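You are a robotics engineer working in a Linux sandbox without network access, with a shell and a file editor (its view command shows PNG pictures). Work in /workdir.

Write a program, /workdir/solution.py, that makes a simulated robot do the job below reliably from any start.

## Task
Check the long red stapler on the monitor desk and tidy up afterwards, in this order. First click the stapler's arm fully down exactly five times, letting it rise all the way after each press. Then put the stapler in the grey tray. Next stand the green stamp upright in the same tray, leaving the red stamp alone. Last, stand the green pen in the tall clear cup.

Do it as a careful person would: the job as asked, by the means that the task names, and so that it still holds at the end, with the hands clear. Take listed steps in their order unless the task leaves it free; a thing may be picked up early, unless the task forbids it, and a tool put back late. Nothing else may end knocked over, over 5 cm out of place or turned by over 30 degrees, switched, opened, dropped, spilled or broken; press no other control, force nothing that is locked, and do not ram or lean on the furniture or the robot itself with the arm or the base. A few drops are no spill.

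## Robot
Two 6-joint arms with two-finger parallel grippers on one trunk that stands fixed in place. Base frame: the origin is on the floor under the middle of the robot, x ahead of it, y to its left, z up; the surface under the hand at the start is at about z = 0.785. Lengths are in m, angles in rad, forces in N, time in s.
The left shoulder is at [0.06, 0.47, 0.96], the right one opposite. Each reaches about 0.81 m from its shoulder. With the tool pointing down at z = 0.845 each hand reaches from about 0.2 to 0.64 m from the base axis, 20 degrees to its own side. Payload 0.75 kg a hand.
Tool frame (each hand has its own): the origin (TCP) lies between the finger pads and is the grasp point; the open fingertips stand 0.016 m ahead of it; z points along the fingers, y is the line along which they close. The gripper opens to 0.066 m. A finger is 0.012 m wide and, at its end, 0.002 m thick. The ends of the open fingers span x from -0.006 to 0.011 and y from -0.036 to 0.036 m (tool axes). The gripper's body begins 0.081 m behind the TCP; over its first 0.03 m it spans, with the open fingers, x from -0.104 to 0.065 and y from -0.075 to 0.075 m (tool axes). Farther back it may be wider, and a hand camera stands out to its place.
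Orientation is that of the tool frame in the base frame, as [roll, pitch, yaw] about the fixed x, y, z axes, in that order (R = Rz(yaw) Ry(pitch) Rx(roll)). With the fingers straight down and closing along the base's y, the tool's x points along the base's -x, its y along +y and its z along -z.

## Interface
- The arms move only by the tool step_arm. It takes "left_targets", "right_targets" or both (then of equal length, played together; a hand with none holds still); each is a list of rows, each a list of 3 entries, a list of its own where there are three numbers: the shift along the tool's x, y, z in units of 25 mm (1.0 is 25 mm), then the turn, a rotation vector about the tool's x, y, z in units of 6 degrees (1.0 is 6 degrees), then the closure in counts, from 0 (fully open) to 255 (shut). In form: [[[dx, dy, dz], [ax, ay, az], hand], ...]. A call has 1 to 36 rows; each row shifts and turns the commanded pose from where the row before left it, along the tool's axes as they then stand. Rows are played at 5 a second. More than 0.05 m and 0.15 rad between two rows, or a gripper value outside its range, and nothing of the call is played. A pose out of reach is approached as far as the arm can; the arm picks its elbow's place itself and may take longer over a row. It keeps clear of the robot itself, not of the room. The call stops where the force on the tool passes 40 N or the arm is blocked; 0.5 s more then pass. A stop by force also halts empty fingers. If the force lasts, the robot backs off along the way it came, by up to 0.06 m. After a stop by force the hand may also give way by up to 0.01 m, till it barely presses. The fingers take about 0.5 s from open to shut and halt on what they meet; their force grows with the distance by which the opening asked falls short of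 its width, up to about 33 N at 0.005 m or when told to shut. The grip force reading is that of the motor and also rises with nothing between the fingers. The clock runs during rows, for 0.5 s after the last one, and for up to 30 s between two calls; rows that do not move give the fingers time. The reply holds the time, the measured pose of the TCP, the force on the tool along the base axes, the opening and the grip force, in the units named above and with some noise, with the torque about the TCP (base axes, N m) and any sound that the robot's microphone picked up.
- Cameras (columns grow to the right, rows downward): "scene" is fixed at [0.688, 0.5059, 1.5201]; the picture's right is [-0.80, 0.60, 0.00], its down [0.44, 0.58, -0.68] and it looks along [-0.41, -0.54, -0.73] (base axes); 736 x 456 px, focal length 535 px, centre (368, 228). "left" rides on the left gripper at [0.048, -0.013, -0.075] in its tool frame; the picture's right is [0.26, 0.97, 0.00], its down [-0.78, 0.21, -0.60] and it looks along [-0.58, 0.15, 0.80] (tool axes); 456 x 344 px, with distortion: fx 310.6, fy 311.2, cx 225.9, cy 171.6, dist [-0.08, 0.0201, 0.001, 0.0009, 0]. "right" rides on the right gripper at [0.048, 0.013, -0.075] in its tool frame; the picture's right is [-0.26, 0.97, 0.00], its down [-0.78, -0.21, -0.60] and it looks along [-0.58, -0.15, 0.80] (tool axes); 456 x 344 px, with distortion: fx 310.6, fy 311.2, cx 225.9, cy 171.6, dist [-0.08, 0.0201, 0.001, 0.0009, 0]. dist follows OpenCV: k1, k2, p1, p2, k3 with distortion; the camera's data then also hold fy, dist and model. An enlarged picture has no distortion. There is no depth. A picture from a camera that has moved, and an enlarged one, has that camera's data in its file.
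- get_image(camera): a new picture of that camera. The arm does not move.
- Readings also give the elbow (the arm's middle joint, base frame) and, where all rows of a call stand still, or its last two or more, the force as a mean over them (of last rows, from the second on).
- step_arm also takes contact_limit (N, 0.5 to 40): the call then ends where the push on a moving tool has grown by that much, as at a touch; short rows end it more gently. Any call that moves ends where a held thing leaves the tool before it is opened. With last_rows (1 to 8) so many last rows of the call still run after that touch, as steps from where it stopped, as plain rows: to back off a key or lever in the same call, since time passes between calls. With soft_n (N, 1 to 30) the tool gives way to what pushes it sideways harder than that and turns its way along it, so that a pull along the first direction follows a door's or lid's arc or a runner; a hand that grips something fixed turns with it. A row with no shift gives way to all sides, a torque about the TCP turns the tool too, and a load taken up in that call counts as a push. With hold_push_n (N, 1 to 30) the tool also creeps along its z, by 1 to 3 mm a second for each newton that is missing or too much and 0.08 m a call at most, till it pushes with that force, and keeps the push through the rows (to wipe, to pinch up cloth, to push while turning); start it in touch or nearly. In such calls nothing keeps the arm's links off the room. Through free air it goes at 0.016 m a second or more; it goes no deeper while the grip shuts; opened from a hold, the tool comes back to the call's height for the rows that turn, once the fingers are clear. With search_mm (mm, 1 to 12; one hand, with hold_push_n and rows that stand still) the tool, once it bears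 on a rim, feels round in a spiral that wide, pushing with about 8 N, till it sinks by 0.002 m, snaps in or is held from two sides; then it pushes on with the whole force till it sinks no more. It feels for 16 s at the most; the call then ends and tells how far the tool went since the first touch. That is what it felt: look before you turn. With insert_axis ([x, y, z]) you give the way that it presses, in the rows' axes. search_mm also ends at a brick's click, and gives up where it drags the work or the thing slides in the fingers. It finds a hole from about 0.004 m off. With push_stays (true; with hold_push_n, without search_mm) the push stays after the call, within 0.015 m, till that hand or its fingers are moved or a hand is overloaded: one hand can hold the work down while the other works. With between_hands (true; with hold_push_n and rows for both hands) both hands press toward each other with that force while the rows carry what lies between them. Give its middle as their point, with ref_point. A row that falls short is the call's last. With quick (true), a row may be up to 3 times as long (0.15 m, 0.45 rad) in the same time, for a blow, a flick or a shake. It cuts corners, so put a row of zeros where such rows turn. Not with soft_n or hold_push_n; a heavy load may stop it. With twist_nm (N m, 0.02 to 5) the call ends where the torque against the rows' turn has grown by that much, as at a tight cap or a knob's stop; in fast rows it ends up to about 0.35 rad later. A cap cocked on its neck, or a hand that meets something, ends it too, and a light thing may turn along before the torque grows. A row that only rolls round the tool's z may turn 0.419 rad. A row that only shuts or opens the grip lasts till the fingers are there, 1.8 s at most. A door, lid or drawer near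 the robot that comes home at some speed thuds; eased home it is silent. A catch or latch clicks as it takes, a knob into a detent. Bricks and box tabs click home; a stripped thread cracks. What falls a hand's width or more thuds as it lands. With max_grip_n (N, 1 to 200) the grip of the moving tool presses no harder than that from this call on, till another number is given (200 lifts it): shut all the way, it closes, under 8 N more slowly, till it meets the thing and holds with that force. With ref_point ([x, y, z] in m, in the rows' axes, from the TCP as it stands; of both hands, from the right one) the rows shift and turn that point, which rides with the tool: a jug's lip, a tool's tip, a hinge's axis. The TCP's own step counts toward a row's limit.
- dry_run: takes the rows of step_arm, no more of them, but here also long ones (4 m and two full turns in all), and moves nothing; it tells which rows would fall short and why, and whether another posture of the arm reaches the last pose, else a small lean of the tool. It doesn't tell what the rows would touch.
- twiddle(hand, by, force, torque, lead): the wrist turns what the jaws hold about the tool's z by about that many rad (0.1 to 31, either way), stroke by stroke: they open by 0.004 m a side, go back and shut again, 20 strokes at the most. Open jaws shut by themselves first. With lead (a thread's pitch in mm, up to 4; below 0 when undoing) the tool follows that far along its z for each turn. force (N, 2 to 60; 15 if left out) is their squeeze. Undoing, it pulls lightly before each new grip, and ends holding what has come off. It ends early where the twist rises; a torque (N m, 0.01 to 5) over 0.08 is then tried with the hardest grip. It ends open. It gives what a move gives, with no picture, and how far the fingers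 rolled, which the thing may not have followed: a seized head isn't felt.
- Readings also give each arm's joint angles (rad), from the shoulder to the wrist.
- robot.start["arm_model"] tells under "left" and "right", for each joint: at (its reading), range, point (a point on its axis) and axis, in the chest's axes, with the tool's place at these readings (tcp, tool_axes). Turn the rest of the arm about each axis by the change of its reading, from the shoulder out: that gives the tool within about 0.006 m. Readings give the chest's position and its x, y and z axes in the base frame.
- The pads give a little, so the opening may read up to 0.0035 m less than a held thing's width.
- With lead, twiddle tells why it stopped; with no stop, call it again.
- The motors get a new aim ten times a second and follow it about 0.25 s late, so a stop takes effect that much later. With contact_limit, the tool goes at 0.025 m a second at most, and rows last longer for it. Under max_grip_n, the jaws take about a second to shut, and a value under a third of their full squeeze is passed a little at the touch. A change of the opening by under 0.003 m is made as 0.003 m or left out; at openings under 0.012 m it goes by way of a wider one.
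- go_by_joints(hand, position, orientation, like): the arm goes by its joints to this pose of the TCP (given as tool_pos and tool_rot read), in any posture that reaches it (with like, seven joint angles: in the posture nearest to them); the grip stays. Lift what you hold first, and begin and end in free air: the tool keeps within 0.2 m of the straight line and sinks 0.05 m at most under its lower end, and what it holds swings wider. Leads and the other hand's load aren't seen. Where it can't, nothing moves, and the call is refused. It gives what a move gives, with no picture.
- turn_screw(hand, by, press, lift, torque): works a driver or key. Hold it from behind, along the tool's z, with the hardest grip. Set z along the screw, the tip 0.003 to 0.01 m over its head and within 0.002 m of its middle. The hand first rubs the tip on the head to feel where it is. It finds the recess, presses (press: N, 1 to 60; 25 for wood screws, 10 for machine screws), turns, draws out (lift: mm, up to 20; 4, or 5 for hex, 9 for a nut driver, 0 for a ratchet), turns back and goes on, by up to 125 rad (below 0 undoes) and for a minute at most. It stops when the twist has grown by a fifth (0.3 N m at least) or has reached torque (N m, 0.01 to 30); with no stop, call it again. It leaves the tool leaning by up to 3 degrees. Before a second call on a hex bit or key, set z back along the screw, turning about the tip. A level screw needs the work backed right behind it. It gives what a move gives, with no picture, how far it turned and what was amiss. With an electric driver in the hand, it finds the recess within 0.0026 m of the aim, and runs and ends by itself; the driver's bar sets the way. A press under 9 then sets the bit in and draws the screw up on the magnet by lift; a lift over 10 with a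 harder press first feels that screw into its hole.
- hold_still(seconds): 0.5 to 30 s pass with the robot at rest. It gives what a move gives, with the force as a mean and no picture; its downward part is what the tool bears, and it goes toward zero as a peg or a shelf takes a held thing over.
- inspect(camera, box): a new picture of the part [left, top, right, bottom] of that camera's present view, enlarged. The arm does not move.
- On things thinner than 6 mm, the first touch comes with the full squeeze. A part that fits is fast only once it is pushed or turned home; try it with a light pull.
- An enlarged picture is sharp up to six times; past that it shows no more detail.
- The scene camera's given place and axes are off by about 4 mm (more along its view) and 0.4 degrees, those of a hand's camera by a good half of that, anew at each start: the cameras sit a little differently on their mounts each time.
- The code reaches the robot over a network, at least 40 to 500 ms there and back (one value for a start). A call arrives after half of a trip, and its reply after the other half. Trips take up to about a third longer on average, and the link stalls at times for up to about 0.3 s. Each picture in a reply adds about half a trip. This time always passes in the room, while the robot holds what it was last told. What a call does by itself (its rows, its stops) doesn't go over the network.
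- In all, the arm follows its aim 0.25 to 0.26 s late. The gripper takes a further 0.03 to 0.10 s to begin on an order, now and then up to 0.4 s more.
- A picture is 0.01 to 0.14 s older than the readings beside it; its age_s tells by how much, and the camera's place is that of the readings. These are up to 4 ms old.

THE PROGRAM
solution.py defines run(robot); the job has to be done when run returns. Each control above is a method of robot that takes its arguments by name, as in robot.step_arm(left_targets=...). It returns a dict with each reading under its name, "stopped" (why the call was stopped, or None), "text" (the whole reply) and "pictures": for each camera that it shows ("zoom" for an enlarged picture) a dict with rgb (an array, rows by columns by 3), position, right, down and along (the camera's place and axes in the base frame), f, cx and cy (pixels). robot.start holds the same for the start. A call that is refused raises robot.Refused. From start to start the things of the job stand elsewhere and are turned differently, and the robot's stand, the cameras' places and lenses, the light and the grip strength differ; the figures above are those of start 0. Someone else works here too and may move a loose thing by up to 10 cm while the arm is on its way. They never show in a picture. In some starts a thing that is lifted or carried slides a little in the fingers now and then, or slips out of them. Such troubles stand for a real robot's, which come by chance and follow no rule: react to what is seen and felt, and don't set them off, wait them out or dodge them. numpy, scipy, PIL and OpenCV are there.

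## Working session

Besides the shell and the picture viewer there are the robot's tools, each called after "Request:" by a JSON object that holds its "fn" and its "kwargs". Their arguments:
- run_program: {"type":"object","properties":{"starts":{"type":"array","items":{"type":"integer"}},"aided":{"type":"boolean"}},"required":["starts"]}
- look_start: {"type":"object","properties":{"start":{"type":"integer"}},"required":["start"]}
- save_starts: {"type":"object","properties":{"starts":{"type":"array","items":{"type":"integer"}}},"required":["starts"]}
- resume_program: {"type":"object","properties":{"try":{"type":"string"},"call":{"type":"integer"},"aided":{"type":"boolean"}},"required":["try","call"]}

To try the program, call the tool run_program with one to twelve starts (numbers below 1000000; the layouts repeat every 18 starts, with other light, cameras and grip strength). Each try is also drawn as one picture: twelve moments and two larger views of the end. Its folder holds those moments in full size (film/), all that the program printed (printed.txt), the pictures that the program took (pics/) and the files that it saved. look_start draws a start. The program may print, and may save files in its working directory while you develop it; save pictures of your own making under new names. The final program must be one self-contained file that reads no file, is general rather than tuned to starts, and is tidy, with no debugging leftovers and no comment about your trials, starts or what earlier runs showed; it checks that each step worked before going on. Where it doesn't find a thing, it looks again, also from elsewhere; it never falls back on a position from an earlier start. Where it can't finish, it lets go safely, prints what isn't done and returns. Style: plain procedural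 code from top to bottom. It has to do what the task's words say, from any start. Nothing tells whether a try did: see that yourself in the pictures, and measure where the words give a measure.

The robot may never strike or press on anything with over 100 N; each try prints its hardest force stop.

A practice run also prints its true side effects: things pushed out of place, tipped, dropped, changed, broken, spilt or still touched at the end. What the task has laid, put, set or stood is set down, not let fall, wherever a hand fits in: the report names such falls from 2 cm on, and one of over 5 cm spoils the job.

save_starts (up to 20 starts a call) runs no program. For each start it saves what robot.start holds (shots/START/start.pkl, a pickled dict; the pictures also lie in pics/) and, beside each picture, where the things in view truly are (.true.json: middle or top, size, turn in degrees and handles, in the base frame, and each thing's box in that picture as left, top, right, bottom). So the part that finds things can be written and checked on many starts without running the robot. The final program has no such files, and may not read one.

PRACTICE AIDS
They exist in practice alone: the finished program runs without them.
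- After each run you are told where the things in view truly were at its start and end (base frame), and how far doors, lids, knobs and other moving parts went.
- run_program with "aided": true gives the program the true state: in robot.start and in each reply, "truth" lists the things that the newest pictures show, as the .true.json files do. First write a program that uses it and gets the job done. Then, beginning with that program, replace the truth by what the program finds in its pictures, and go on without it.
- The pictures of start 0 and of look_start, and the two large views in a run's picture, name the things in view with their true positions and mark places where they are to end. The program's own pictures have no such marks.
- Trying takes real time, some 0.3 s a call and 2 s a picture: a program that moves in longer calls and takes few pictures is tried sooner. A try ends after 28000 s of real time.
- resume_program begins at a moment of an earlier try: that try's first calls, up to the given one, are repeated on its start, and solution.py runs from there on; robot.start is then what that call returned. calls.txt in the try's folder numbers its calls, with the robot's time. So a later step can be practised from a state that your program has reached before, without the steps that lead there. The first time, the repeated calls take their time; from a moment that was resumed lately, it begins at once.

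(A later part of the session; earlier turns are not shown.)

View /workdir/dev/s.png

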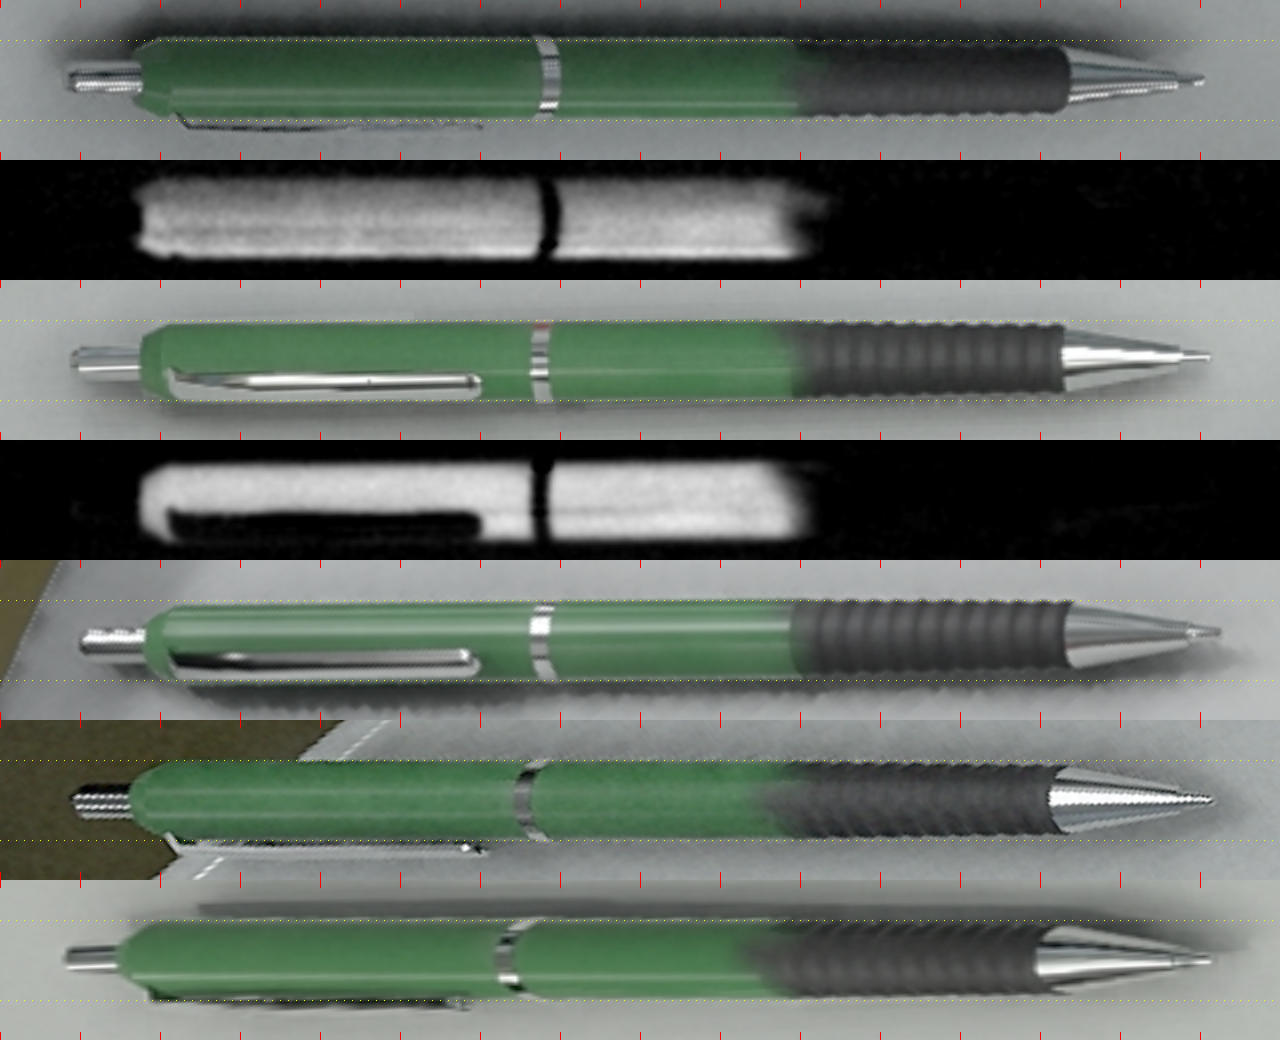

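```bash
cd /workdir; wc -l src/*; cat dev/build.sh
```

```text
  283 src/1_geometry.py
  356 src/2_vision.py
  186 src/3_motion.py
  356 src/4_job.py
 1181 total
#!/bin/sh
# build.sh [addon.py ...]
cd /workdir; cat src/[1-9]_*.py "$@" > solution.py; python3 -m py_compile solution.py
```

```bash
cd /workdir; cat src/1_geometry.py
```

```text
"""Click the stapler five times, put it and the green stamp in the tray, stand the pen in the cup.

Simple solids are fitted to the outlines in the pictures. One Kalman filter holds the poses of the
things together with the errors of the cameras and of the arms' joints, so every look also
calibrates the robot. Grasps and routes are chosen by search, and each step is checked by sight or
by the readings before the next one begins.
"""
import itertools

import cv2
import numpy as np
from scipy.spatial import ConvexHull
from scipy.spatial.transform import Rotation

MM = 0.001
DEG = np.pi / 180
DESK = 0.785
UP = np.array([0.0, 0.0, 1.0])


# ---------------------------------------------------------------- geometry

def pose_of(position=(0, 0, 0), x=0.0, y=0.0, z=0.0):
    """A 4 x 4 pose from a position and turns about the fixed x, y and z axes."""
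    pose = np.eye(4)
    pose[:3, :3] = Rotation.from_euler("xyz", [x, y, z]).as_matrix()
    pose[:3, 3] = position
    return pose


def placed(pose, points):
    """Points given in the axes of one or many poses, in the outer axes."""
    return points @ np.swapaxes(pose[..., :3, :3], -1, -2) + pose[..., None, :3, 3]


def shifted(pose, shift):
    moved = np.array(pose)
    moved[..., :3, 3] += shift
    return moved


def nudged(pose, twist):
    """A pose shifted and turned about its own origin, along the outer axes."""
    moved = shifted(pose, twist[:3])
    moved[:3, :3] = Rotation.from_rotvec(twist[3:]).as_matrix() @ pose[:3, :3]
    return moved


def twist_between(a, b):
    turn = Rotation.from_matrix(b[:3, :3] @ a[:3, :3].T).as_rotvec()
    return np.r_[b[:3, 3] - a[:3, 3], turn]


def length(vectors):
    return np.linalg.norm(vectors, axis=-1)


def gap_to(corners, points):
    """How far points lie outside a box; negative inside it."""
    low, high = corners.min(0), corners.max(0)
    beyond = np.abs(points - (low + high) / 2) - (high - low) / 2
    return length(np.maximum(beyond, 0)) + np.minimum(beyond.max(-1), 0)


def block(x, y, z, far_x=None, far_y=None):
    """The corners of a box given in mm, which may taper to another rectangle at its second z."""
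    ends = zip(z, (x, far_x or x), (y, far_y or y))
    return np.array([(a, b, c) for c, xs, ys in ends for a in xs for b in ys]) * MM


def walls(x, y, thickness, height):
    """The four walls of an open box with these half sizes, in mm."""
    return ([block((-x, x), (side * y, side * (y - thickness)), (0, height)) for side in (1, -1)]
            + [block((side * x, side * (x - thickness)), (-y, y), (0, height)) for side in (1, -1)])


def skin(corners, spacing):
    """Points spread over the faces of a block."""
    counts = [int(length(corners[7] - corners[7 - k]) / spacing) + 2 for k in (4, 2, 1)]
    grid = np.array(list(itertools.product(*[np.linspace(0, 1, n) for n in counts])))
    grid = grid[((grid == 0) | (grid == 1)).any(1)]
    ends = np.array(list(itertools.product((0, 1), repeat=3)))
    return np.where(ends, grid[:, None], 1 - grid[:, None]).prod(2) @ corners


def rounded(balls, both_ends=False):
    """The hull of balls (x, y, z, radius in mm), mirrored in y and, if asked, in x."""
    balls = np.array(balls) * MM
    balls = np.r_[balls, balls * [1, -1, 1, 1]]
    if both_ends:
        balls = np.r_[balls, balls * [-1, 1, 1, 1]]
    height = np.linspace(-0.99, 0.99, 120)
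    angle, radius = 2.39996 * np.arange(120), np.sqrt(1 - height ** 2)
    sphere = np.c_[radius * np.cos(angle), radius * np.sin(angle), height]
    points = (balls[:, None, :3] + balls[:, None, 3:] * sphere).reshape(-1, 3)
    return points[ConvexHull(points).vertices]


def ring(radius, height):
    angle = np.arange(32) * np.pi / 16
    return np.c_[radius * np.cos(angle), radius * np.sin(angle), np.full(32, height)] * MM


# ---------------------------------------------------------------- the things and the room

# Each thing is a list of convex parts, named by their look; the first part identifies it.
# The stapler's nose and the pen's tip point along +x.
STAMP_HANDLE = rounded([[15.8, 3.9, 61.7, 8], [15.8, 3.9, 37.5, 8]], True)
STAMP_FOOT = rounded([[23.9, 11, 2.8, 3], [23.9, 11, 26.5, 3]], True)
PARTS = {
    "stapler": [("red", rounded([[-62.8, 7.5, 34.5, 9.7], [-21.1, 10.4, 44.8, 7.7],
                                 [16.8, 8.4, 48.8, 10.1], [45.1, 8.8, 50.3, 8.7],
                                 [58.4, 6.8, 50.6, 9.2], [60.8, 2.3, 49.7, 8.1]])),
                ("dark", rounded([[69.5, 9, 5, 5.3], [64.2, 13.7, 4.5, 5.3]], True))],
    "green stamp": [("green", STAMP_HANDLE), ("dark", STAMP_FOOT)],
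    "red stamp": [("red", STAMP_HANDLE), ("dark", STAMP_FOOT)],
    "pen": [("green", rounded([[-58.3, 0, 0, 4.6], [14.5, 0, 0, 4.9]])),
            ("dark", rounded([[24, 0, 0, 5.2], [50, 0, 0, 5]]))],
    "tray": [("slate", block((-100, 100), (-80, 80), (0, 22)))],
    "cup": [("clear", np.r_[ring(16, 0), ring(19.5, 85)])],
}
FINGER_END = np.array([[-1, 0, 16], [8.8, 0, 16], [-3.5, 2, 16], [8.6, 2, 16],
                       [-16.7, 4, -30], [20.7, 10.4, -30], [17.8, 21.7, -30]]) * MM

# Blocks to keep clear of. Floors count as lying 3 mm lower, since fingertips may touch them.
STAMP_BLOCKS = [block((-27, 27), (-14, 14), (0, 30)), block((-24, 24), (-12, 12), (30, 70))]
BLOCKS = {
    "stapler": [block((-75, 0), (-19, 19), (0, 55)), block((0, 75), (-19, 19), (0, 60))],
    "green stamp": STAMP_BLOCKS,
    "red stamp": STAMP_BLOCKS,
    "pen": [block((-71, 71), (-5, 5), (-5, 5))],
    "tray": walls(100, 80, 6, 22) + [block((-100, 100), (-80, 80), (-10, 0))],
    "cup": walls(19, 19, 3, 85),
}
DESK_TOP = block((100, 1200), (-1200, 1200), (600, 782))
PLATFORM = block((-250, 180), (-620, 620), (750, 834))
TRAY_FLOOR, CUP_FLOOR = 3 * MM, 7 * MM
TRAY_INSIDE = np.array([0.094, 0.074])


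# ---------------------------------------------------------------- the arms

SIDE = {"left": 1, "right": -1}
OTHER = {"left": "right", "right": "left"}
UPPER_ARM, FOREARM, HAND, CRANK = 0.3058, 0.3, 0.1997, 0.196
OPEN = 0.066
# Joint ranges that stay off the stops, the stretched elbow and the straight wrist.
LOWEST = np.array([-2.0, -1.5, 0.48, -2.6, 0.22, -2.95])
HIGHEST = np.array([2.0, 1.17, 2.75, 2.6, 2.13, 2.95])
FINGER = [block((-4, 9), (0, 3), (16, -30), (-19, 23), (2, 23)),
          block((-19, 23), (2, 23), (-30, -45), (-27, 30), (0, 33)),
          block((-27, 30), (0, 33), (-45, -81))]
PALM = [block((-28, 32), (-77, 77), (-79, -112)), block((-106, -50), (-24, 24), (-80, -130)),
        block((36, 66), (-24, 24), (-74, -100)), block((-32, 32), (-32, 32), (-112, -235))]
LINK = block((-34, 34), (-34, 34), (-30, 320))


def shoulder(hand):
    return np.array([0.06, 0.47 * SIDE[hand], 0.96])


def link_poses(hand, joints):
    """The poses of upper arm, forearm and tool for one or many sets of six joint angles."""
    q = np.atleast_2d(joints)
    upper = Rotation.from_euler("ZY", np.c_[q[:, 0], q[:, 1] + CRANK])
    fore = Rotation.from_euler("ZY", np.c_[q[:, 0], q[:, 1] + q[:, 2]])
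    tool = fore * Rotation.from_euler("ZYZ", q[:, 3:])
    poses = np.tile(np.eye(4), (3, len(q), 1, 1))
    poses[:, :, :3, :3] = [turn.as_matrix() for turn in (upper, fore, tool)]
    poses[0, :, :3, 3] = shoulder(hand)
    poses[1, :, :3, 3] = poses[0, :, :3, 3] + UPPER_ARM * poses[0, :, :3, 2]
    poses[2, :, :3, 3] = poses[1, :, :3, 3] + FOREARM * poses[1, :, :3, 2] + HAND * poses[2, :, :3, 2]
    return poses if np.ndim(joints) > 1 else poses[:, 0]


def solve_joints(hand, tools):
    """The joint angles for one or many tool poses; the elbow comes out straight where too far."""
    poses = tools.reshape(-1, 4, 4)
    wrist = poses[:, :3, 3] - HAND * poses[:, :3, 2] - shoulder(hand)
    waist = np.arctan2(wrist[:, 1], wrist[:, 0])
    cosine = (length(wrist) ** 2 - UPPER_ARM ** 2 - FOREARM ** 2) / (2 * UPPER_ARM * FOREARM)
    bend = np.arccos(np.clip(cosine, -1, 1))
    lean = np.arctan2(length(wrist[:, :2]), wrist[:, 2]) - np.arctan2(
        FOREARM * np.sin(bend), UPPER_ARM + FOREARM * np.cos(bend))
    fore = Rotation.from_euler("ZY", np.c_[waist, lean + bend]).as_matrix()
    rest = np.swapaxes(fore, 1, 2) @ poses[:, :3, :3]
    joints = np.c_[waist, lean - CRANK, bend + CRANK, np.arctan2(rest[:, 1, 2], rest[:, 0, 2]),
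                   np.arccos(np.clip(rest[:, 2, 2], -1, 1)), np.arctan2(rest[:, 2, 1], -rest[:, 2, 0])]
    return joints.reshape(tools.shape[:-2] + (6,))


def both_fingers(points, width):
    return [(points + [0, width / 2, 0]) * [1, side, 1] for side in (1, -1)]


def hand_blocks(width):
    return [corners for part in FINGER for corners in both_fingers(part, width)] + PALM


# ---------------------------------------------------------------- what the program knows

# The filter's entries with their first uncertainties. The things' own entries are set when found.
CAMERA_DOUBT = {"mount": [2 * MM] * 3 + [0.2 * DEG] * 3, "base": [3 * MM, 3 * MM, 1.5 * MM],
                "zeros": np.array([0.9, 0.35, 0.5, 2.8, 1.6, 2.3]) * DEG,
                "play": np.array([0.08, 0.1, 0.15, 0.2, 0.3, 0.2]) * DEG}
DOUBT = {"scene": [3.5 * MM] * 3 + [0.3 * DEG] * 3,
         **{(hand, key): doubt for hand in SIDE for key, doubt in CAMERA_DOUBT.items()},
         **{name: [1.0] * 6 for name in PARTS}}
SLOT = {key: slice(end - len(DOUBT[key]), end)
        for key, end in zip(DOUBT, np.cumsum([len(doubt) for doubt in DOUBT.values()]))}
RESTING = np.array([15 * MM, 15 * MM, 0.3 * MM, 0.15 * DEG, 0.15 * DEG, 6 * DEG])
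IN_HAND = np.array([4 * MM, 1 * MM, 4 * MM, 2 * DEG, 6 * DEG, 3 * DEG])
ASKEW = np.array([12 * MM] * 3 + [12 * DEG] * 3)

now = {}      # the robot, its last reply, the filter's mean and covariance
where = {}    # the poses of the things that have been found
arms = {}     # for each hand: commanded pose, opening, friction lags and what it holds


def read_tool(hand):
    reply = now["reply"]
    return pose_of(reply[hand + "_tool_pos"], *reply[hand + "_tool_rot"])


def joint_error(hand, mean=None):
    mean = now["mean"] if mean is None else mean
    return mean[SLOT[hand, "zeros"]] + mean[SLOT[hand, "play"]]


def true_joints(hand):
    return solve_joints(hand, read_tool(hand)) + joint_error(hand)


def true_links(hand, joints):
    return shifted(link_poses(hand, joints), now["mean"][SLOT[hand, "base"]])


def true_tool(hand):
    return true_links(hand, true_joints(hand))[2]


def joints_for(hand, tools):
    return solve_joints(hand, shifted(tools, -now["mean"][SLOT[hand, "base"]]))


def opening(hand):
    return now["reply"][hand + "_gripper_width"]


def holder(name):
    return next((hand for hand in SIDE if arms[hand]["holds"] == name), None)


def arm_blocks(hand):
    """An arm as it stands, as (pose, corners) pairs."""
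    upper, fore, tool = true_links(hand, true_joints(hand))
    return [(upper, LINK), (fore, LINK)] + [(tool, corners) for corners in hand_blocks(opening(hand))]


def believe(name, pose, doubt, axes=np.eye(3)):
    """Take a thing to be at this pose, forgetting where it was."""
    slot, spread = SLOT[name], np.kron(np.eye(2), axes) * doubt
    where[name] = pose
    now["cov"][slot, :] = now["cov"][:, slot] = 0
    now["cov"][slot, slot] = spread @ spread.T


def loosen(key, doubt):
    now["cov"][SLOT[key], SLOT[key]] += np.diag(np.square(doubt))


def within(name, points):
    """Points in a thing's own axes."""
    return placed(np.linalg.inv(where[name]), np.atleast_2d(points))


def middle(name):
    return placed(where[name], PARTS[name][0][1]).mean(0)


def floor_under(point):
    in_tray = "tray" in where and (np.abs(within("tray", point)[0, :2]) < TRAY_INSIDE).all()
    return DESK + TRAY_FLOOR * in_tray
```

```bash
cd /workdir; cat src/2_vision.py
```

```text
# ---------------------------------------------------------------- pictures

PICTURE_SIZE = {"scene": (736, 456), "left": (456, 344), "right": (456, 344)}
SAMPLES = 64


def look_maps(rgb):
    """How red, green, slate grey, dark or dimmed each pixel is, balanced on the white desk."""
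    image = rgb.astype(np.float32) + 1
    grey = image.mean(2)
    pale = (np.ptp(image, axis=2) < 0.35 * grey) & (image.max(2) < 245)
    pale = pale if pale.sum() > 100 else grey > 0
    white = np.median(image[pale & (grey >= np.percentile(grey[pale], 65))], axis=0)
    red, green, blue = cv2.split(cv2.GaussianBlur(image / white, (0, 0), 0.7))
    light = (red + green + blue) / 3
    return {"red": np.maximum(red - np.maximum(green, blue), 0) / 0.5,
            "green": np.maximum(green - np.maximum(red, blue), 0) / 0.2,
            "slate": cv2.GaussianBlur(np.clip((blue - red) / (light + 0.1), -0.05, 0.2), (0, 0), 1) / 0.15,
            "dark": -np.sqrt(np.minimum(light, 1.2)) / 0.45,
            "clear": -np.log(light) / 0.2, "light": light}


def view_of(camera, picture):
    """A picture with its camera's data and a mask of what the arms hide."""
    pose = pose_of(picture["position"])
    axes = np.c_[picture["right"], picture["down"], picture["along"]]
    pose[:3, :3] = Rotation.from_matrix(axes).as_matrix()
    view = {"camera": camera, "given": pose, "f": picture["f"], "rgb": picture["rgb"],
            "centre": np.array([picture["cx"], picture["cy"]]), "maps": look_maps(picture["rgb"])}
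    if camera in SIDE:
        view["joints"] = solve_joints(camera, read_tool(camera))
        view["mount"] = np.linalg.inv(read_tool(camera)) @ pose
    eye = camera_pose(view, now["mean"])
    blocks = [pair for hand in SIDE for pair in arm_blocks(hand)[slice(2, 8) if hand == camera else slice(None)]]
    hidden = np.zeros(view["rgb"].shape[:2], np.uint8)
    for base, corners in blocks:
        pixels, depth = project(view, eye, placed(base, skin(corners, 0.02)))
        if (depth > 0.004).sum() > 2:
            hull = cv2.convexHull(np.clip(pixels[depth > 0.004], -3e4, 3e4).astype(np.int32))
            cv2.fillConvexPoly(hidden, hull, 1)
    view["hidden"] = cv2.dilate(hidden, np.ones((5, 5)))
    return view


def take_view(camera, point=None, span=0.2):
    """A new picture: the whole view, or a part some `span` high around a point, if that is in view."""
    size = np.array(PICTURE_SIZE[camera])
    box = np.r_[0, 0, size]
    if point is not None:
        whole = now["whole"][camera]
        if camera in SIDE:
            whole = dict(whole, joints=solve_joints(camera, read_tool(camera)))
        pixels, depth = project(whole, camera_pose(whole, now["mean"]), point[None])
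        half = size / 2 * np.clip(span * whole["f"] / max(depth[0], 0.02) / size[1], 1 / 6, 1)
        if (np.abs(pixels[0] - size / 2) > size / 2 + half / 4).any():
            return None
        centre = np.clip(pixels[0], half, size - half)
        box = np.r_[centre - half, centre + half]
    reply = now["robot"].inspect(camera=camera, box=[int(round(edge)) for edge in box])
    return view_of(camera, reply["pictures"]["zoom"])


def camera_pose(view, mean):
    camera = view["camera"]
    if camera == "scene":
        return nudged(view["given"], mean[SLOT["scene"]])
    tool = link_poses(camera, view["joints"] + joint_error(camera, mean))[2]
    return shifted(tool, mean[SLOT[camera, "base"]]) @ nudged(view["mount"], mean[SLOT[camera, "mount"]])


def camera_slopes(view, mean):
    """How the camera shifts and turns with each entry of the filter."""
    camera, pose = view["camera"], camera_pose(view, mean)
    slopes = np.zeros((6, len(mean)))
    for key in ["scene"] if camera == "scene" else [(camera, key) for key in CAMERA_DOUBT]:
        for i in range(SLOT[key].start, SLOT[key].stop):
            slopes[:, i] = twist_between(pose, camera_pose(view, mean + 1e-5 * np.eye(len(mean))[i])) / 1e-5
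    return slopes


def project(view, eye, points):
    local = (points - eye[:3, 3]) @ eye[:3, :3]
    return local[:, :2] / np.maximum(local[:, 2:], 1e-4) * view["f"] + view["centre"], local[:, 2]


def sample(image, pixels, outside=None):
    """An image read at a 2-D array of pixels; beyond its border it is `outside` or runs on."""
    pixels = np.clip(pixels, -3e4, 3e4).astype(np.float32)
    if outside is None:
        return cv2.remap(image, pixels, None, cv2.INTER_LINEAR, borderMode=cv2.BORDER_REPLICATE)
    return cv2.remap(image, pixels, None, cv2.INTER_NEAREST, borderValue=outside)


# ---------------------------------------------------------------- outlines

def outline(view, eye, points):
    """Samples along a convex part's outline, as dense at its ends as along its sides."""
    pixels, depth = project(view, eye, points)
    size = view["hidden"].shape[::-1]
    if depth.min() < 0.015 or (pixels.max(0) < 0).any() or (pixels.min(0) > size).any():
        return None
    first = cv2.convexHull(pixels.astype(np.float32), returnPoints=False)[:, 0]
    second = np.roll(first, -1)
    run = pixels[second] - pixels[first]
    normals = np.c_[run[:, 1], -run[:, 0]] / length(run)[:, None]
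    bend = np.arccos(np.clip((normals * np.roll(normals, 1, 0)).sum(1), -1, 1))
    lead = length(run) / (length(run) + np.roll(length(run), 1))
    share = length(run) / length(run).sum() + (bend * lead + np.roll(bend * (1 - lead), -1)) / (3 * np.pi)
    marks = np.interp((np.arange(SAMPLES) + 0.5) / SAMPLES, np.r_[0, np.cumsum(share)] / share.sum(),
                      np.arange(len(first) + 1))
    edge, part = marks.astype(int), (marks % 1)[:, None]
    spots = points[first[edge]] * (1 - part) + points[second[edge]] * part
    pixel, far = project(view, eye, spots)
    flat = np.c_[normals[edge], -(normals[edge] * (pixel - view["centre"])).sum(1) / view["f"]]
    return {"spots": spots, "pixels": pixel, "normals": normals[edge], "scale": view["f"] / far.mean(),
            "pull": view["f"] / far[:, None] * flat @ eye[:3, :3].T,
            "polygon": pixels[first].round().astype(np.int32)}


def contrast(view, look, line, shifts, gap, hidden):
    """Per shift in pixels and sample: how clearly the part shows inside its outline and not outside."""
    pixels = line["pixels"] + shifts[:, None]
    inner, outer = pixels - gap * line["normals"], pixels + gap * line["normals"]
    step = sample(view["maps"][look], inner) - sample(view["maps"][look], outer)
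    if look == "clear":
        step = np.where(step > 3, -0.4, step)
    usable = (sample(hidden, inner, 1) | sample(hidden, outer, 1)) == 0
    return np.clip(step / 0.4, -1, 1) * usable


def find_edges(view, look, line, reach, hidden):
    """Per sample: the way to the best edge along the normal, and whether it shows or could show."""
    offsets = np.arange(-reach - 1.5, reach + 1.51, 0.5)
    pixels = line["pixels"][:, None] + line["normals"][:, None] * offsets[:, None]
    blocked = sample(hidden, pixels, 1) > 0
    profile = sample(view["maps"][look], pixels)
    steps = (profile[:, :-6] - profile[:, 6:]) * ~(blocked[:, :-6] | blocked[:, 6:])
    steps = 2 * steps if look == "clear" else steps
    ways, rows = offsets[3:-3], np.arange(len(steps))
    best = np.argmax(np.minimum(steps, 0.6) * (1 - 0.5 * (ways / (reach + 1)) ** 2) + 0.05 * steps, 1)
    peak = np.maximum(steps - 0.5 * steps[rows, best, None], 0) * (np.abs(ways - ways[best, None]) <= 2)
    miss = (peak * ways).sum(1) / (peak.sum(1) + 1e-9) + 0.4
    visible = ~blocked[:, np.abs(offsets) <= 3].any(1)
    if look in ("dark", "clear"):
        visible &= sample(view["maps"]["light"], pixels)[:, offsets > 0].max(1) > 0.42
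    return miss, visible & (steps[rows, best] > 0.15), visible


def outlines(view, eye, poses):
    """The parts in view, nearest first, each with a mask of what lies in front of it."""
    cover = view["hidden"].copy()
    order = sorted(poses, key=lambda name: length(poses[name][:3, 3] - eye[:3, 3]) + (name == "tray"))
    for name in order:
        for index, (look, points) in enumerate(PARTS[name]):
            line = outline(view, eye, placed(poses[name], points))
            if line is not None:
                yield name, index, look, line, cover
                if look != "clear":
                    cv2.fillConvexPoly(cover, line["polygon"], 1)


def grid_of(radius, count):
    steps = np.linspace(-radius, radius, count)
    return np.stack(np.meshgrid(steps, steps), -1).reshape(-1, 2)


# ---------------------------------------------------------------- fitting

def robust_step(rows, misses, spreads, weights, prior, offset):
    """A least-squares step that discounts outliers; also gives its information matrix."""
    step = np.zeros(len(prior))
    for _ in range(5):
        weight = weights / (spreads ** 2 + (misses - rows @ step) ** 2)
        information = prior + rows.T @ (rows * weight[:, None])
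        step = np.linalg.solve(information, rows.T @ (weight * misses) - prior @ offset)
    return step, information


def fit(view, names):
    """Fit the filter to the named things' outlines, without keeping the result.

    Gives the change of the filter, its information matrix, and for each thing how much of its
    outline could be seen and how much of that was met.
    """
    prior = information = np.linalg.inv(now["cov"])
    change = np.zeros(len(prior))
    slopes = camera_slopes(view, now["mean"])
    for sweep in range(8):
        poses = {name: nudged(pose, change[SLOT[name]]) for name, pose in where.items()}
        eye = camera_pose(view, now["mean"] + change)
        found, grades = [], {name: {"seen": 0, "met": 0, "score": 0} for name in names}
        for name, index, look, line, cover in outlines(view, eye, poses):
            if name not in names:
                continue
            pull, spots, scale = line["pull"], line["spots"], line["scale"]
            rows = -np.c_[pull, np.cross(spots - eye[:3, 3], pull)] @ slopes
            rows[:, SLOT[name]] = np.c_[pull, np.cross(spots - poses[name][:3, 3], pull)]
            doubt = min(np.sqrt(((rows @ now["cov"]) * rows).sum(1).max()), 0.02 * scale, 25)
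            tolerance = max(1.3, (2.0 if name == "tray" else 1.2) * MM * scale)
            reach = max(2.5 * doubt * 0.55 ** sweep, 2 * tolerance)
            miss, shows, visible = find_edges(view, look, line, round(reach), cover)
            if sweep == 0 and reach > 8:
                shifts = grid_of(reach, 25)
                score = contrast(view, look, line, shifts, reach / 12 + 1, cover).mean(1)
                miss = line["normals"] @ shifts[np.argmax(score - 0.1 * (length(shifts) / reach) ** 2)]
                shows, reach = np.full(SAMPLES, index == 0 and score.max() > 0.25), reach / 2
            weight = np.full(SAMPLES, 0.08 if name == "tray" or index else 0.2)
            found.append((rows[shows], miss[shows], np.full(shows.sum(), reach / 4), weight[shows]))
            stands_out = contrast(view, look, line, np.zeros((1, 2)), tolerance + 0.7, cover)[0] > 0.25
            met = (shows & stands_out & (np.abs(miss) < tolerance)).mean()
            grades[name]["score"] += 2 * met - visible.mean()
            if index == 0 and visible.any():
                grades[name].update(seen=visible.mean(), met=met / visible.mean())
        if found:
            step, information = robust_step(*map(np.concatenate, zip(*found)), prior, change)
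            change = change + step
    return change, information, grades


def verdict(name, grade):
    """True where a thing is seen in its place, False where it is seen not to be, else None."""
    if grade["seen"] < (0.5 if name == "cup" else 0.25 if grade["met"] > 0.9 else 0.4):
        return None
    return True if grade["met"] >= 0.65 else False if grade["met"] < 0.45 else None


def measure(view):
    """Update the filter with a picture; gives the verdict on each thing."""
    for name in where:
        loosen(name, RESTING * [0.015, 0.015, 0, 0, 0, 0.02])
    names, verdicts = list(where), {}
    while names:
        change, information, grades = fit(view, names)
        verdicts.update({name: verdict(name, grades[name]) for name in names})
        wrong = [name for name in names if grades[name]["seen"] > 0 and grades[name]["met"] < 0.6]
        if not wrong:
            now["cov"] = np.linalg.inv(information)
            for name in where:
                where[name] = nudged(where[name], change[SLOT[name]])
            now["mean"][:SLOT["stapler"].start] += change[:SLOT["stapler"].start]
            break
        names.remove(min(wrong, key=lambda name: grades[name]["met"]))
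    return verdicts


def measure_fingers(view):
    """Find how the hand's camera sits on its mount from the open fingers in its picture."""
    hand, slot = view["camera"], SLOT[view["camera"], "mount"]
    prior, mount = np.diag(1 / np.square(CAMERA_DOUBT["mount"])), np.zeros(6)
    nothing = np.zeros_like(view["hidden"])
    for reach in (30, 20, 12, 8, 5, 3, 3):
        eye, found = nudged(view["mount"], mount), []
        for finger in both_fingers(FINGER_END, OPEN):
            line = outline(view, eye, finger)
            miss, shows, _ = find_edges(view, "dark", line, reach, nothing)
            shows &= line["spots"][:, 2] > -0.012
            rows = -np.c_[line["pull"], np.cross(line["spots"] - eye[:3, 3], line["pull"])]
            found.append((rows[shows], miss[shows], np.full(shows.sum(), reach / 3), np.full(shows.sum(), 0.2)))
        rows, misses, spreads, weights = map(np.concatenate, zip(*found))
        step, information = robust_step(rows, misses, spreads, weights, prior, mount)
        mount += step
    if (np.abs(misses) < 1.2).sum() >= max(24, 0.8 * len(misses)):
        now["mean"][slot] = mount
        now["cov"][slot, slot] = np.linalg.inv(information) + 0.04 * np.linalg.inv(prior)


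# ---------------------------------------------------------------- searching a picture

def resting_poses(name, fallen):
    """How a thing can lie at the desk's origin: as usual and, if asked, fallen over."""
    poses = [pose_of([0, 0, 5 * MM * (name == "pen")])]
    if fallen and name == "stapler":
        poses += [pose_of([0, side * 0.03, 0.019], x=side * 90 * DEG) for side in (1, -1)]
    if fallen and name == "green stamp":
        poses += [pose_of([0, 0.035, 0.014], x=90 * DEG), pose_of([-0.035, 0, 0.027], y=90 * DEG)]
    return poses


def candidates(view, name, fallen=False):
    """Poses anywhere on the desk at which a thing stands out in a picture, best first."""
    eye = camera_pose(view, now["mean"])
    cover = view["hidden"].copy()
    for other, _, look, line, _ in outlines(view, eye, where):
        if other not in (name, "tray", "cup") or (other, name) == ("tray", "cup"):
            cv2.fillConvexPoly(cover, line["polygon"], 1)
    look, points = PARTS[name][0]
    turns = {"cup": [0], "tray": range(0, 180, 6)}.get(name, range(0, 360, 10))
    offsets = grid_of(0.025, {"cup": 21, "tray": 9}.get(name, 13))
    least = {"dark": -1.8, "clear": -9}.get(look, 0.3)
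    marked = ((view["maps"][look] > least) & (cover == 0)).astype(np.uint8)
    distance = cv2.distanceTransform(1 - marked, cv2.DIST_L2, 3)
    cells = itertools.product(np.arange(0.18, 0.76, 0.05), np.arange(-0.4, 0.45, 0.05))
    found = []
    for cell, rest in itertools.product(cells, resting_poses(name, fallen)):
        centre = placed(pose_of([*cell, DESK]) @ rest, points).mean(0)
        pixels, depth = project(view, eye, centre + np.c_[np.r_[[[0, 0]], offsets], np.zeros(len(offsets) + 1)])
        scale = view["f"] / depth[0]
        if depth[0] < 0.05 or sample(distance, pixels[None, 1:], 1e6).min() > 0.012 * scale:
            continue
        for turn in turns:
            pose = pose_of([*cell, DESK], z=turn * DEG) @ rest
            score = np.zeros(len(offsets))
            for index, (part_look, part) in enumerate(PARTS[name]):
                line = outline(view, eye, placed(pose, part))
                if line is None or (index and score.max() < 0.25):
                    break
                gap = max(1.5, (5 if name == "tray" else 3) * MM * scale)
                score += contrast(view, part_look, line, pixels[1:] - pixels[0], gap, cover).mean(1) / (1 + index)
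            if score.max() > 0.2:
                pose = shifted(pose, np.r_[offsets[score.argmax()], 0])
                found.append((score.max(), shifted(pose, UP * (floor_under(pose[:3, 3]) - DESK))))
    distinct = []
    for _, pose in sorted(found, key=lambda pair: -pair[0])[:300]:
        apart = [twist_between(pose, other) for other in distinct]
        if all(length(twist[:3]) > 0.025 or length(twist[3:]) > 35 * DEG for twist in apart):
            distinct.append(pose)
    return distinct[:6]


def adopt(name, poses, doubt, view):
    """Fit a thing from each of these poses and keep the best fit, if the pictures bear it out."""
    before, cov, tried = where.get(name), now["cov"].copy(), []
    for pose in poses:
        believe(name, pose, doubt)
        change, _, grades = fit(view, [name])
        if verdict(name, grades[name]) and grades[name]["seen"] >= 0.4:
            tried.append((grades[name]["score"], len(tried), nudged(pose, change[SLOT[name]])))
    if tried:
        believe(name, max(tried)[2], doubt)
        if measure(view)[name]:
            return True
    else:
        now["cov"] = cov
    where.pop(name, None)
    if before is not None:
        where[name] = before
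    return False


def close_view(camera, name, pose):
    points = np.concatenate([placed(pose, corners) for corners in BLOCKS[name]])
    return take_view(camera, points.mean(0), length(np.ptp(points, axis=0)) + 0.06)


def search(view, name, fallen=False):
    """Look for a thing all over a picture, and check the likely places in enlarged pictures."""
    poses = candidates(view, name, fallen)
    for _ in range(2):
        near = [pose for pose in poses if length(pose[:3, 3] - poses[0][:3, 3]) < 0.06]
        poses = [pose for pose in poses if length(pose[:3, 3] - poses[0][:3, 3]) >= 0.06]
        close = close_view(view["camera"], name, near[0]) if near else None
        if close and any(adopt(name, near, doubt, close) for doubt in [RESTING, ASKEW][:1 + fallen]):
            return True
    return False
```

```bash
cd /workdir; cat src/3_motion.py
```

```text
# ---------------------------------------------------------------- clearance

def obstacles(hand, skip):
    things = [(where[name], corners) for name in where if name not in skip for corners in BLOCKS[name]]
    return things + arm_blocks(OTHER[hand]) + [(np.eye(4), corners) for corners in now["furniture"]]


def room(hand, joints, width, load=None, grip=None, skip=None):
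    """For each posture and obstacle: how much room the arm and its load have beyond their margins."""
    upper, fore, tool = true_links(hand, joints)
    parts = [(tool, skin(corners, 3 * margin), margin)
             for part, margin in zip(FINGER, (3 * MM, 6 * MM, 8 * MM)) for corners in both_fingers(part, width)]
    parts += [(tool, skin(corners, 0.025), 12 * MM) for corners in PALM]
    parts += [(link, skin(LINK, 0.04), 20 * MM) for link in (upper, fore)]
    if load:
        parts += [(tool @ grip, skin(corners, 0.014), 2 * MM) for corners in BLOCKS[load]]
    points = np.concatenate([placed(poses, spots) for poses, spots, _ in parts], 1)
    margins = np.concatenate([np.full(len(spots), margin) for _, spots, margin in parts])
    gaps = [(gap_to(corners, (points - pose[:3, 3]) @ pose[:3, :3]) - margins).min(1)
            for pose, corners in obstacles(hand, (load, skip))]
    palm = np.concatenate([skin(corners, 0.025) for corners in PALM[:3]])
    return np.transpose(gaps + [gap_to(LINK, placed(np.linalg.inv(fore) @ tool, palm)).min(1) - 10 * MM])


def strain(hand, joints):
    """How awkward postures are; infinite beyond the joints' ranges."""
    read = joints - joint_error(hand)
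    spare = np.minimum(read - LOWEST, HIGHEST - read)
    awkward = np.exp(-np.maximum(spare, 0) / [0.1, 0.1, 0.25, 0.2, 0.2, 0.2]).sum(-1)
    return np.where((spare >= 0).all(-1), awkward + 0.05 * (read[..., 3] ** 2 + read[..., 5] ** 2), np.inf)


def choose(hand, sweeps, costs, width, count=1, **load):
    """The cheapest sweeps of tool poses that are within reach and clear, as (cost, index) pairs."""
    joints = joints_for(hand, sweeps)
    jumps = np.abs(np.diff(joints, axis=1)).max((1, 2), initial=0) > 1
    costs = np.where(jumps, np.inf, costs + strain(hand, joints).max(1))
    order, good = np.argsort(costs)[:min(np.isfinite(costs).sum(), 300)], []
    for first in range(0, len(order), 15):
        batch = order[first:first + 15]
        if len(good) >= count and costs[batch[0]] > sorted(good)[count - 1][0] - 0.3:
            break
        gaps = room(hand, joints[batch].reshape(-1, 6), width, **load).reshape(len(batch), sweeps.shape[1], -1)
        for index, gap in zip(batch, gaps.min(1)):
            if gap.min() >= 0:
                good.append((costs[index] + np.exp(-gap[gap > 0] / (6 * MM)).sum(), index))
    return sorted(good)[:count]


# ---------------------------------------------------------------- moving an arm

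# How far each joint trails its command, moving down its range and up it; refined after each move.
FIRST_LAGS = np.array([[-0.07, -1.1, -0.45, 0, -0.2, -0.15], [0.05, 0.55, 0.3, 0, 0.2, 0.15]]) * DEG
BRISK, GENTLE, SLOW = 1.0, 0.6, 0.25


def joint_lag(hand):
    return solve_joints(hand, arms[hand]["aim"]) - solve_joints(hand, read_tool(hand))


def play(hand, aims):
    """Command these tool poses row by row; raises where the arm is stopped or loses its load."""
    arm, rows = arms[hand], []
    closure = round(255 * (1 - arm["width"] / OPEN))
    for aim in aims:
        twist = twist_between(arm["aim"], aim)
        count = int(max(length(twist[:3]) / 0.045, length(twist[3:]) / 0.14)) + 1
        for _ in range(count):
            shift, turn = twist.reshape(2, 3) @ arm["aim"][:3, :3] / count
            rows.append([(shift / 0.025).tolist(), (turn / (6 * DEG)).tolist(), closure])
            arm["aim"] = nudged(arm["aim"], twist / count)
    before = true_joints(hand)
    for first in range(0, len(rows), 36):
        now["reply"] = now["robot"].step_arm(**{hand + "_targets": rows[first:first + 36]})
        if now["reply"]["stopped"]:
            arm["aim"] = read_tool(hand)
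            break
    # The joints' play is only known near the posture in which it was seen.
    kept, slot = np.exp(-length(true_joints(hand) - before) / 0.5), SLOT[hand, "play"]
    now["mean"][slot] *= kept
    now["cov"][slot, :] *= kept
    now["cov"][:, slot] *= kept
    loosen((hand, "play"), CAMERA_DOUBT["play"] * np.sqrt(1 - kept ** 2))
    name = arm["holds"]
    if name and opening(hand) < 0.5 * arm["held width"]:
        arm["holds"] = None
        del where[name]
        raise RuntimeError(f"the {name} slipped out of the fingers")
    if name:
        believe(name, true_tool(hand) @ arm["grip"], IN_HAND, true_tool(hand)[:3, :3])
    if now["reply"]["stopped"]:
        raise RuntimeError(f"the {hand} arm was stopped: {now['reply']['stopped']}")


def follow(hand, path, pace):
    """Move along a path of joint angles, easing in and out and leading each joint by its lag."""
    tools = link_poses(hand, path)[2]
    turns = Rotation.from_matrix(tools[1:, :3, :3] @ np.swapaxes(tools[:-1, :3, :3], 1, 2)).magnitude()
    steps = np.max([length(np.diff(tools[:, :3, 3], axis=0)) / 0.03, turns / 0.12,
                    np.abs(np.diff(path, axis=0)).max(1) / 0.12], axis=0)
    marks = np.r_[0, np.cumsum(steps / pace + 1e-9)]
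    bounds = np.linspace(0, marks[-1], int(marks[-1] / 22) + 2)
    lags = arms[hand]["lags"]
    for start, end in zip(bounds, bounds[1:]):
        share = np.linspace(0, 1, int(1.5 * (end - start)) + 3)[1:]
        times = start + (end - start) * share ** 2 * (3 - 2 * share)
        joints = np.transpose([np.interp(times, marks, column) for column in path.T])
        lag, commands = joint_lag(hand), []
        for last, target in zip(np.r_[[true_joints(hand)], joints], joints):
            lag = np.clip(lag + 25 * (target - last), *lags)
            commands.append(target - joint_error(hand) + lag)
        play(hand, link_poses(hand, np.array(commands + commands[-1:]))[2])
        lags[:] = np.where(lags == lag, joint_lag(hand), lags)
        lags[:] = np.sort(np.clip(lags, FIRST_LAGS - DEG, FIRST_LAGS + DEG), axis=0)


def straight(hand, first, last):
    """Joint angles that take the tool straight from one posture to another, or None."""
    start, end = true_links(hand, np.array([first, last]))[2]
    twist = twist_between(start, end)
    count = int(max(length(twist[:3]) / 0.012, length(twist[3:]) / 0.06)) + 2
    path = joints_for(hand, np.array([nudged(start, twist * share) for share in np.linspace(0, 1, count)]))
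    within_range = (path > np.minimum(LOWEST, first) - 0.08) & (path < np.maximum(HIGHEST, first) + 0.08)
    return path if within_range.all() and np.abs(np.diff(path, axis=0)).max() < 0.35 else None


def reach(hand, tool, pace=SLOW, tolerance=1 * MM):
    """Move the tool straight to a pose nearby, and correct what it falls short."""
    for _ in range(4):
        path = straight(hand, true_joints(hand), joints_for(hand, tool))
        if path is None:
            raise RuntimeError(f"the {hand} hand can't reach that far")
        follow(hand, path, pace)
        miss = twist_between(true_tool(hand), tool)
        if length(miss[:3]) < tolerance and length(miss[3:]) < 12 * tolerance:
            break


def raised(hand, joints, lift):
    """A posture with the tool higher up, drawn toward the shoulder where need be; or None."""
    tool = true_links(hand, joints)[2]
    inward = (shoulder(hand) - tool[:3, 3]) * [1, 1, 0]
    for pull in (0, 0.5, 1):
        higher = joints_for(hand, shifted(tool, lift * (UP + pull * inward / length(inward))))
        if lift == 0 or np.isfinite(strain(hand, higher)):
            return higher
    return None


def travel(hand, tool):
    """Move to a pose by the lowest route that is clear: up, across and down."""
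    arm, first, last = arms[hand], true_joints(hand), joints_for(hand, tool)
    if np.abs(last - first).max() < 0.02:
        return
    body = {"width": opening(hand), "load": arm["holds"], "grip": arm["grip"]}
    at_ends = room(hand, np.array([first, last]), **body).min(0)

    def leg(a, b, by_joints):
        if a is None or b is None:
            return None
        path = np.linspace(a, b, int(np.abs(b - a).max() / 0.03) + 2) if by_joints else straight(hand, a, b)
        clear = path is not None and (room(hand, path, **body) >= np.minimum(at_ends - 2 * MM, 15 * MM)).all()
        return path if clear else None

    lifts = (0, 0.025, 0.05, 0.09, 0.14, 0.2)
    ups = {lift: leg(first, raised(hand, first, lift), False) for lift in lifts}
    downs = {lift: leg(raised(hand, last, lift), last, False) for lift in lifts}
    routes = [(up + down + 0.06 * by_joints, up, down, by_joints) for up in lifts for down in lifts
              for by_joints in (False, True) if ups[up] is not None and downs[down] is not None]
    for _, up, down, by_joints in sorted(routes):
        across = leg(ups[up][-1], downs[down][0], by_joints)
        if across is not None:
            for path in [ups[up]] * (up > 0) + [across] + [downs[down]] * (down > 0):
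                follow(hand, path, GENTLE if arm["holds"] else BRISK)
            return
    raise RuntimeError(f"the {hand} arm has no clear way")


def set_fingers(hand, width, stages=1):
    """Open or shut the fingers to a width; in several stages this is gentler."""
    arm = arms[hand]
    if width != arm["width"]:
        for arm["width"] in np.linspace(min(opening(hand), OPEN), width, stages + 1)[1:]:
            play(hand, [arm["aim"]] * 2)
```

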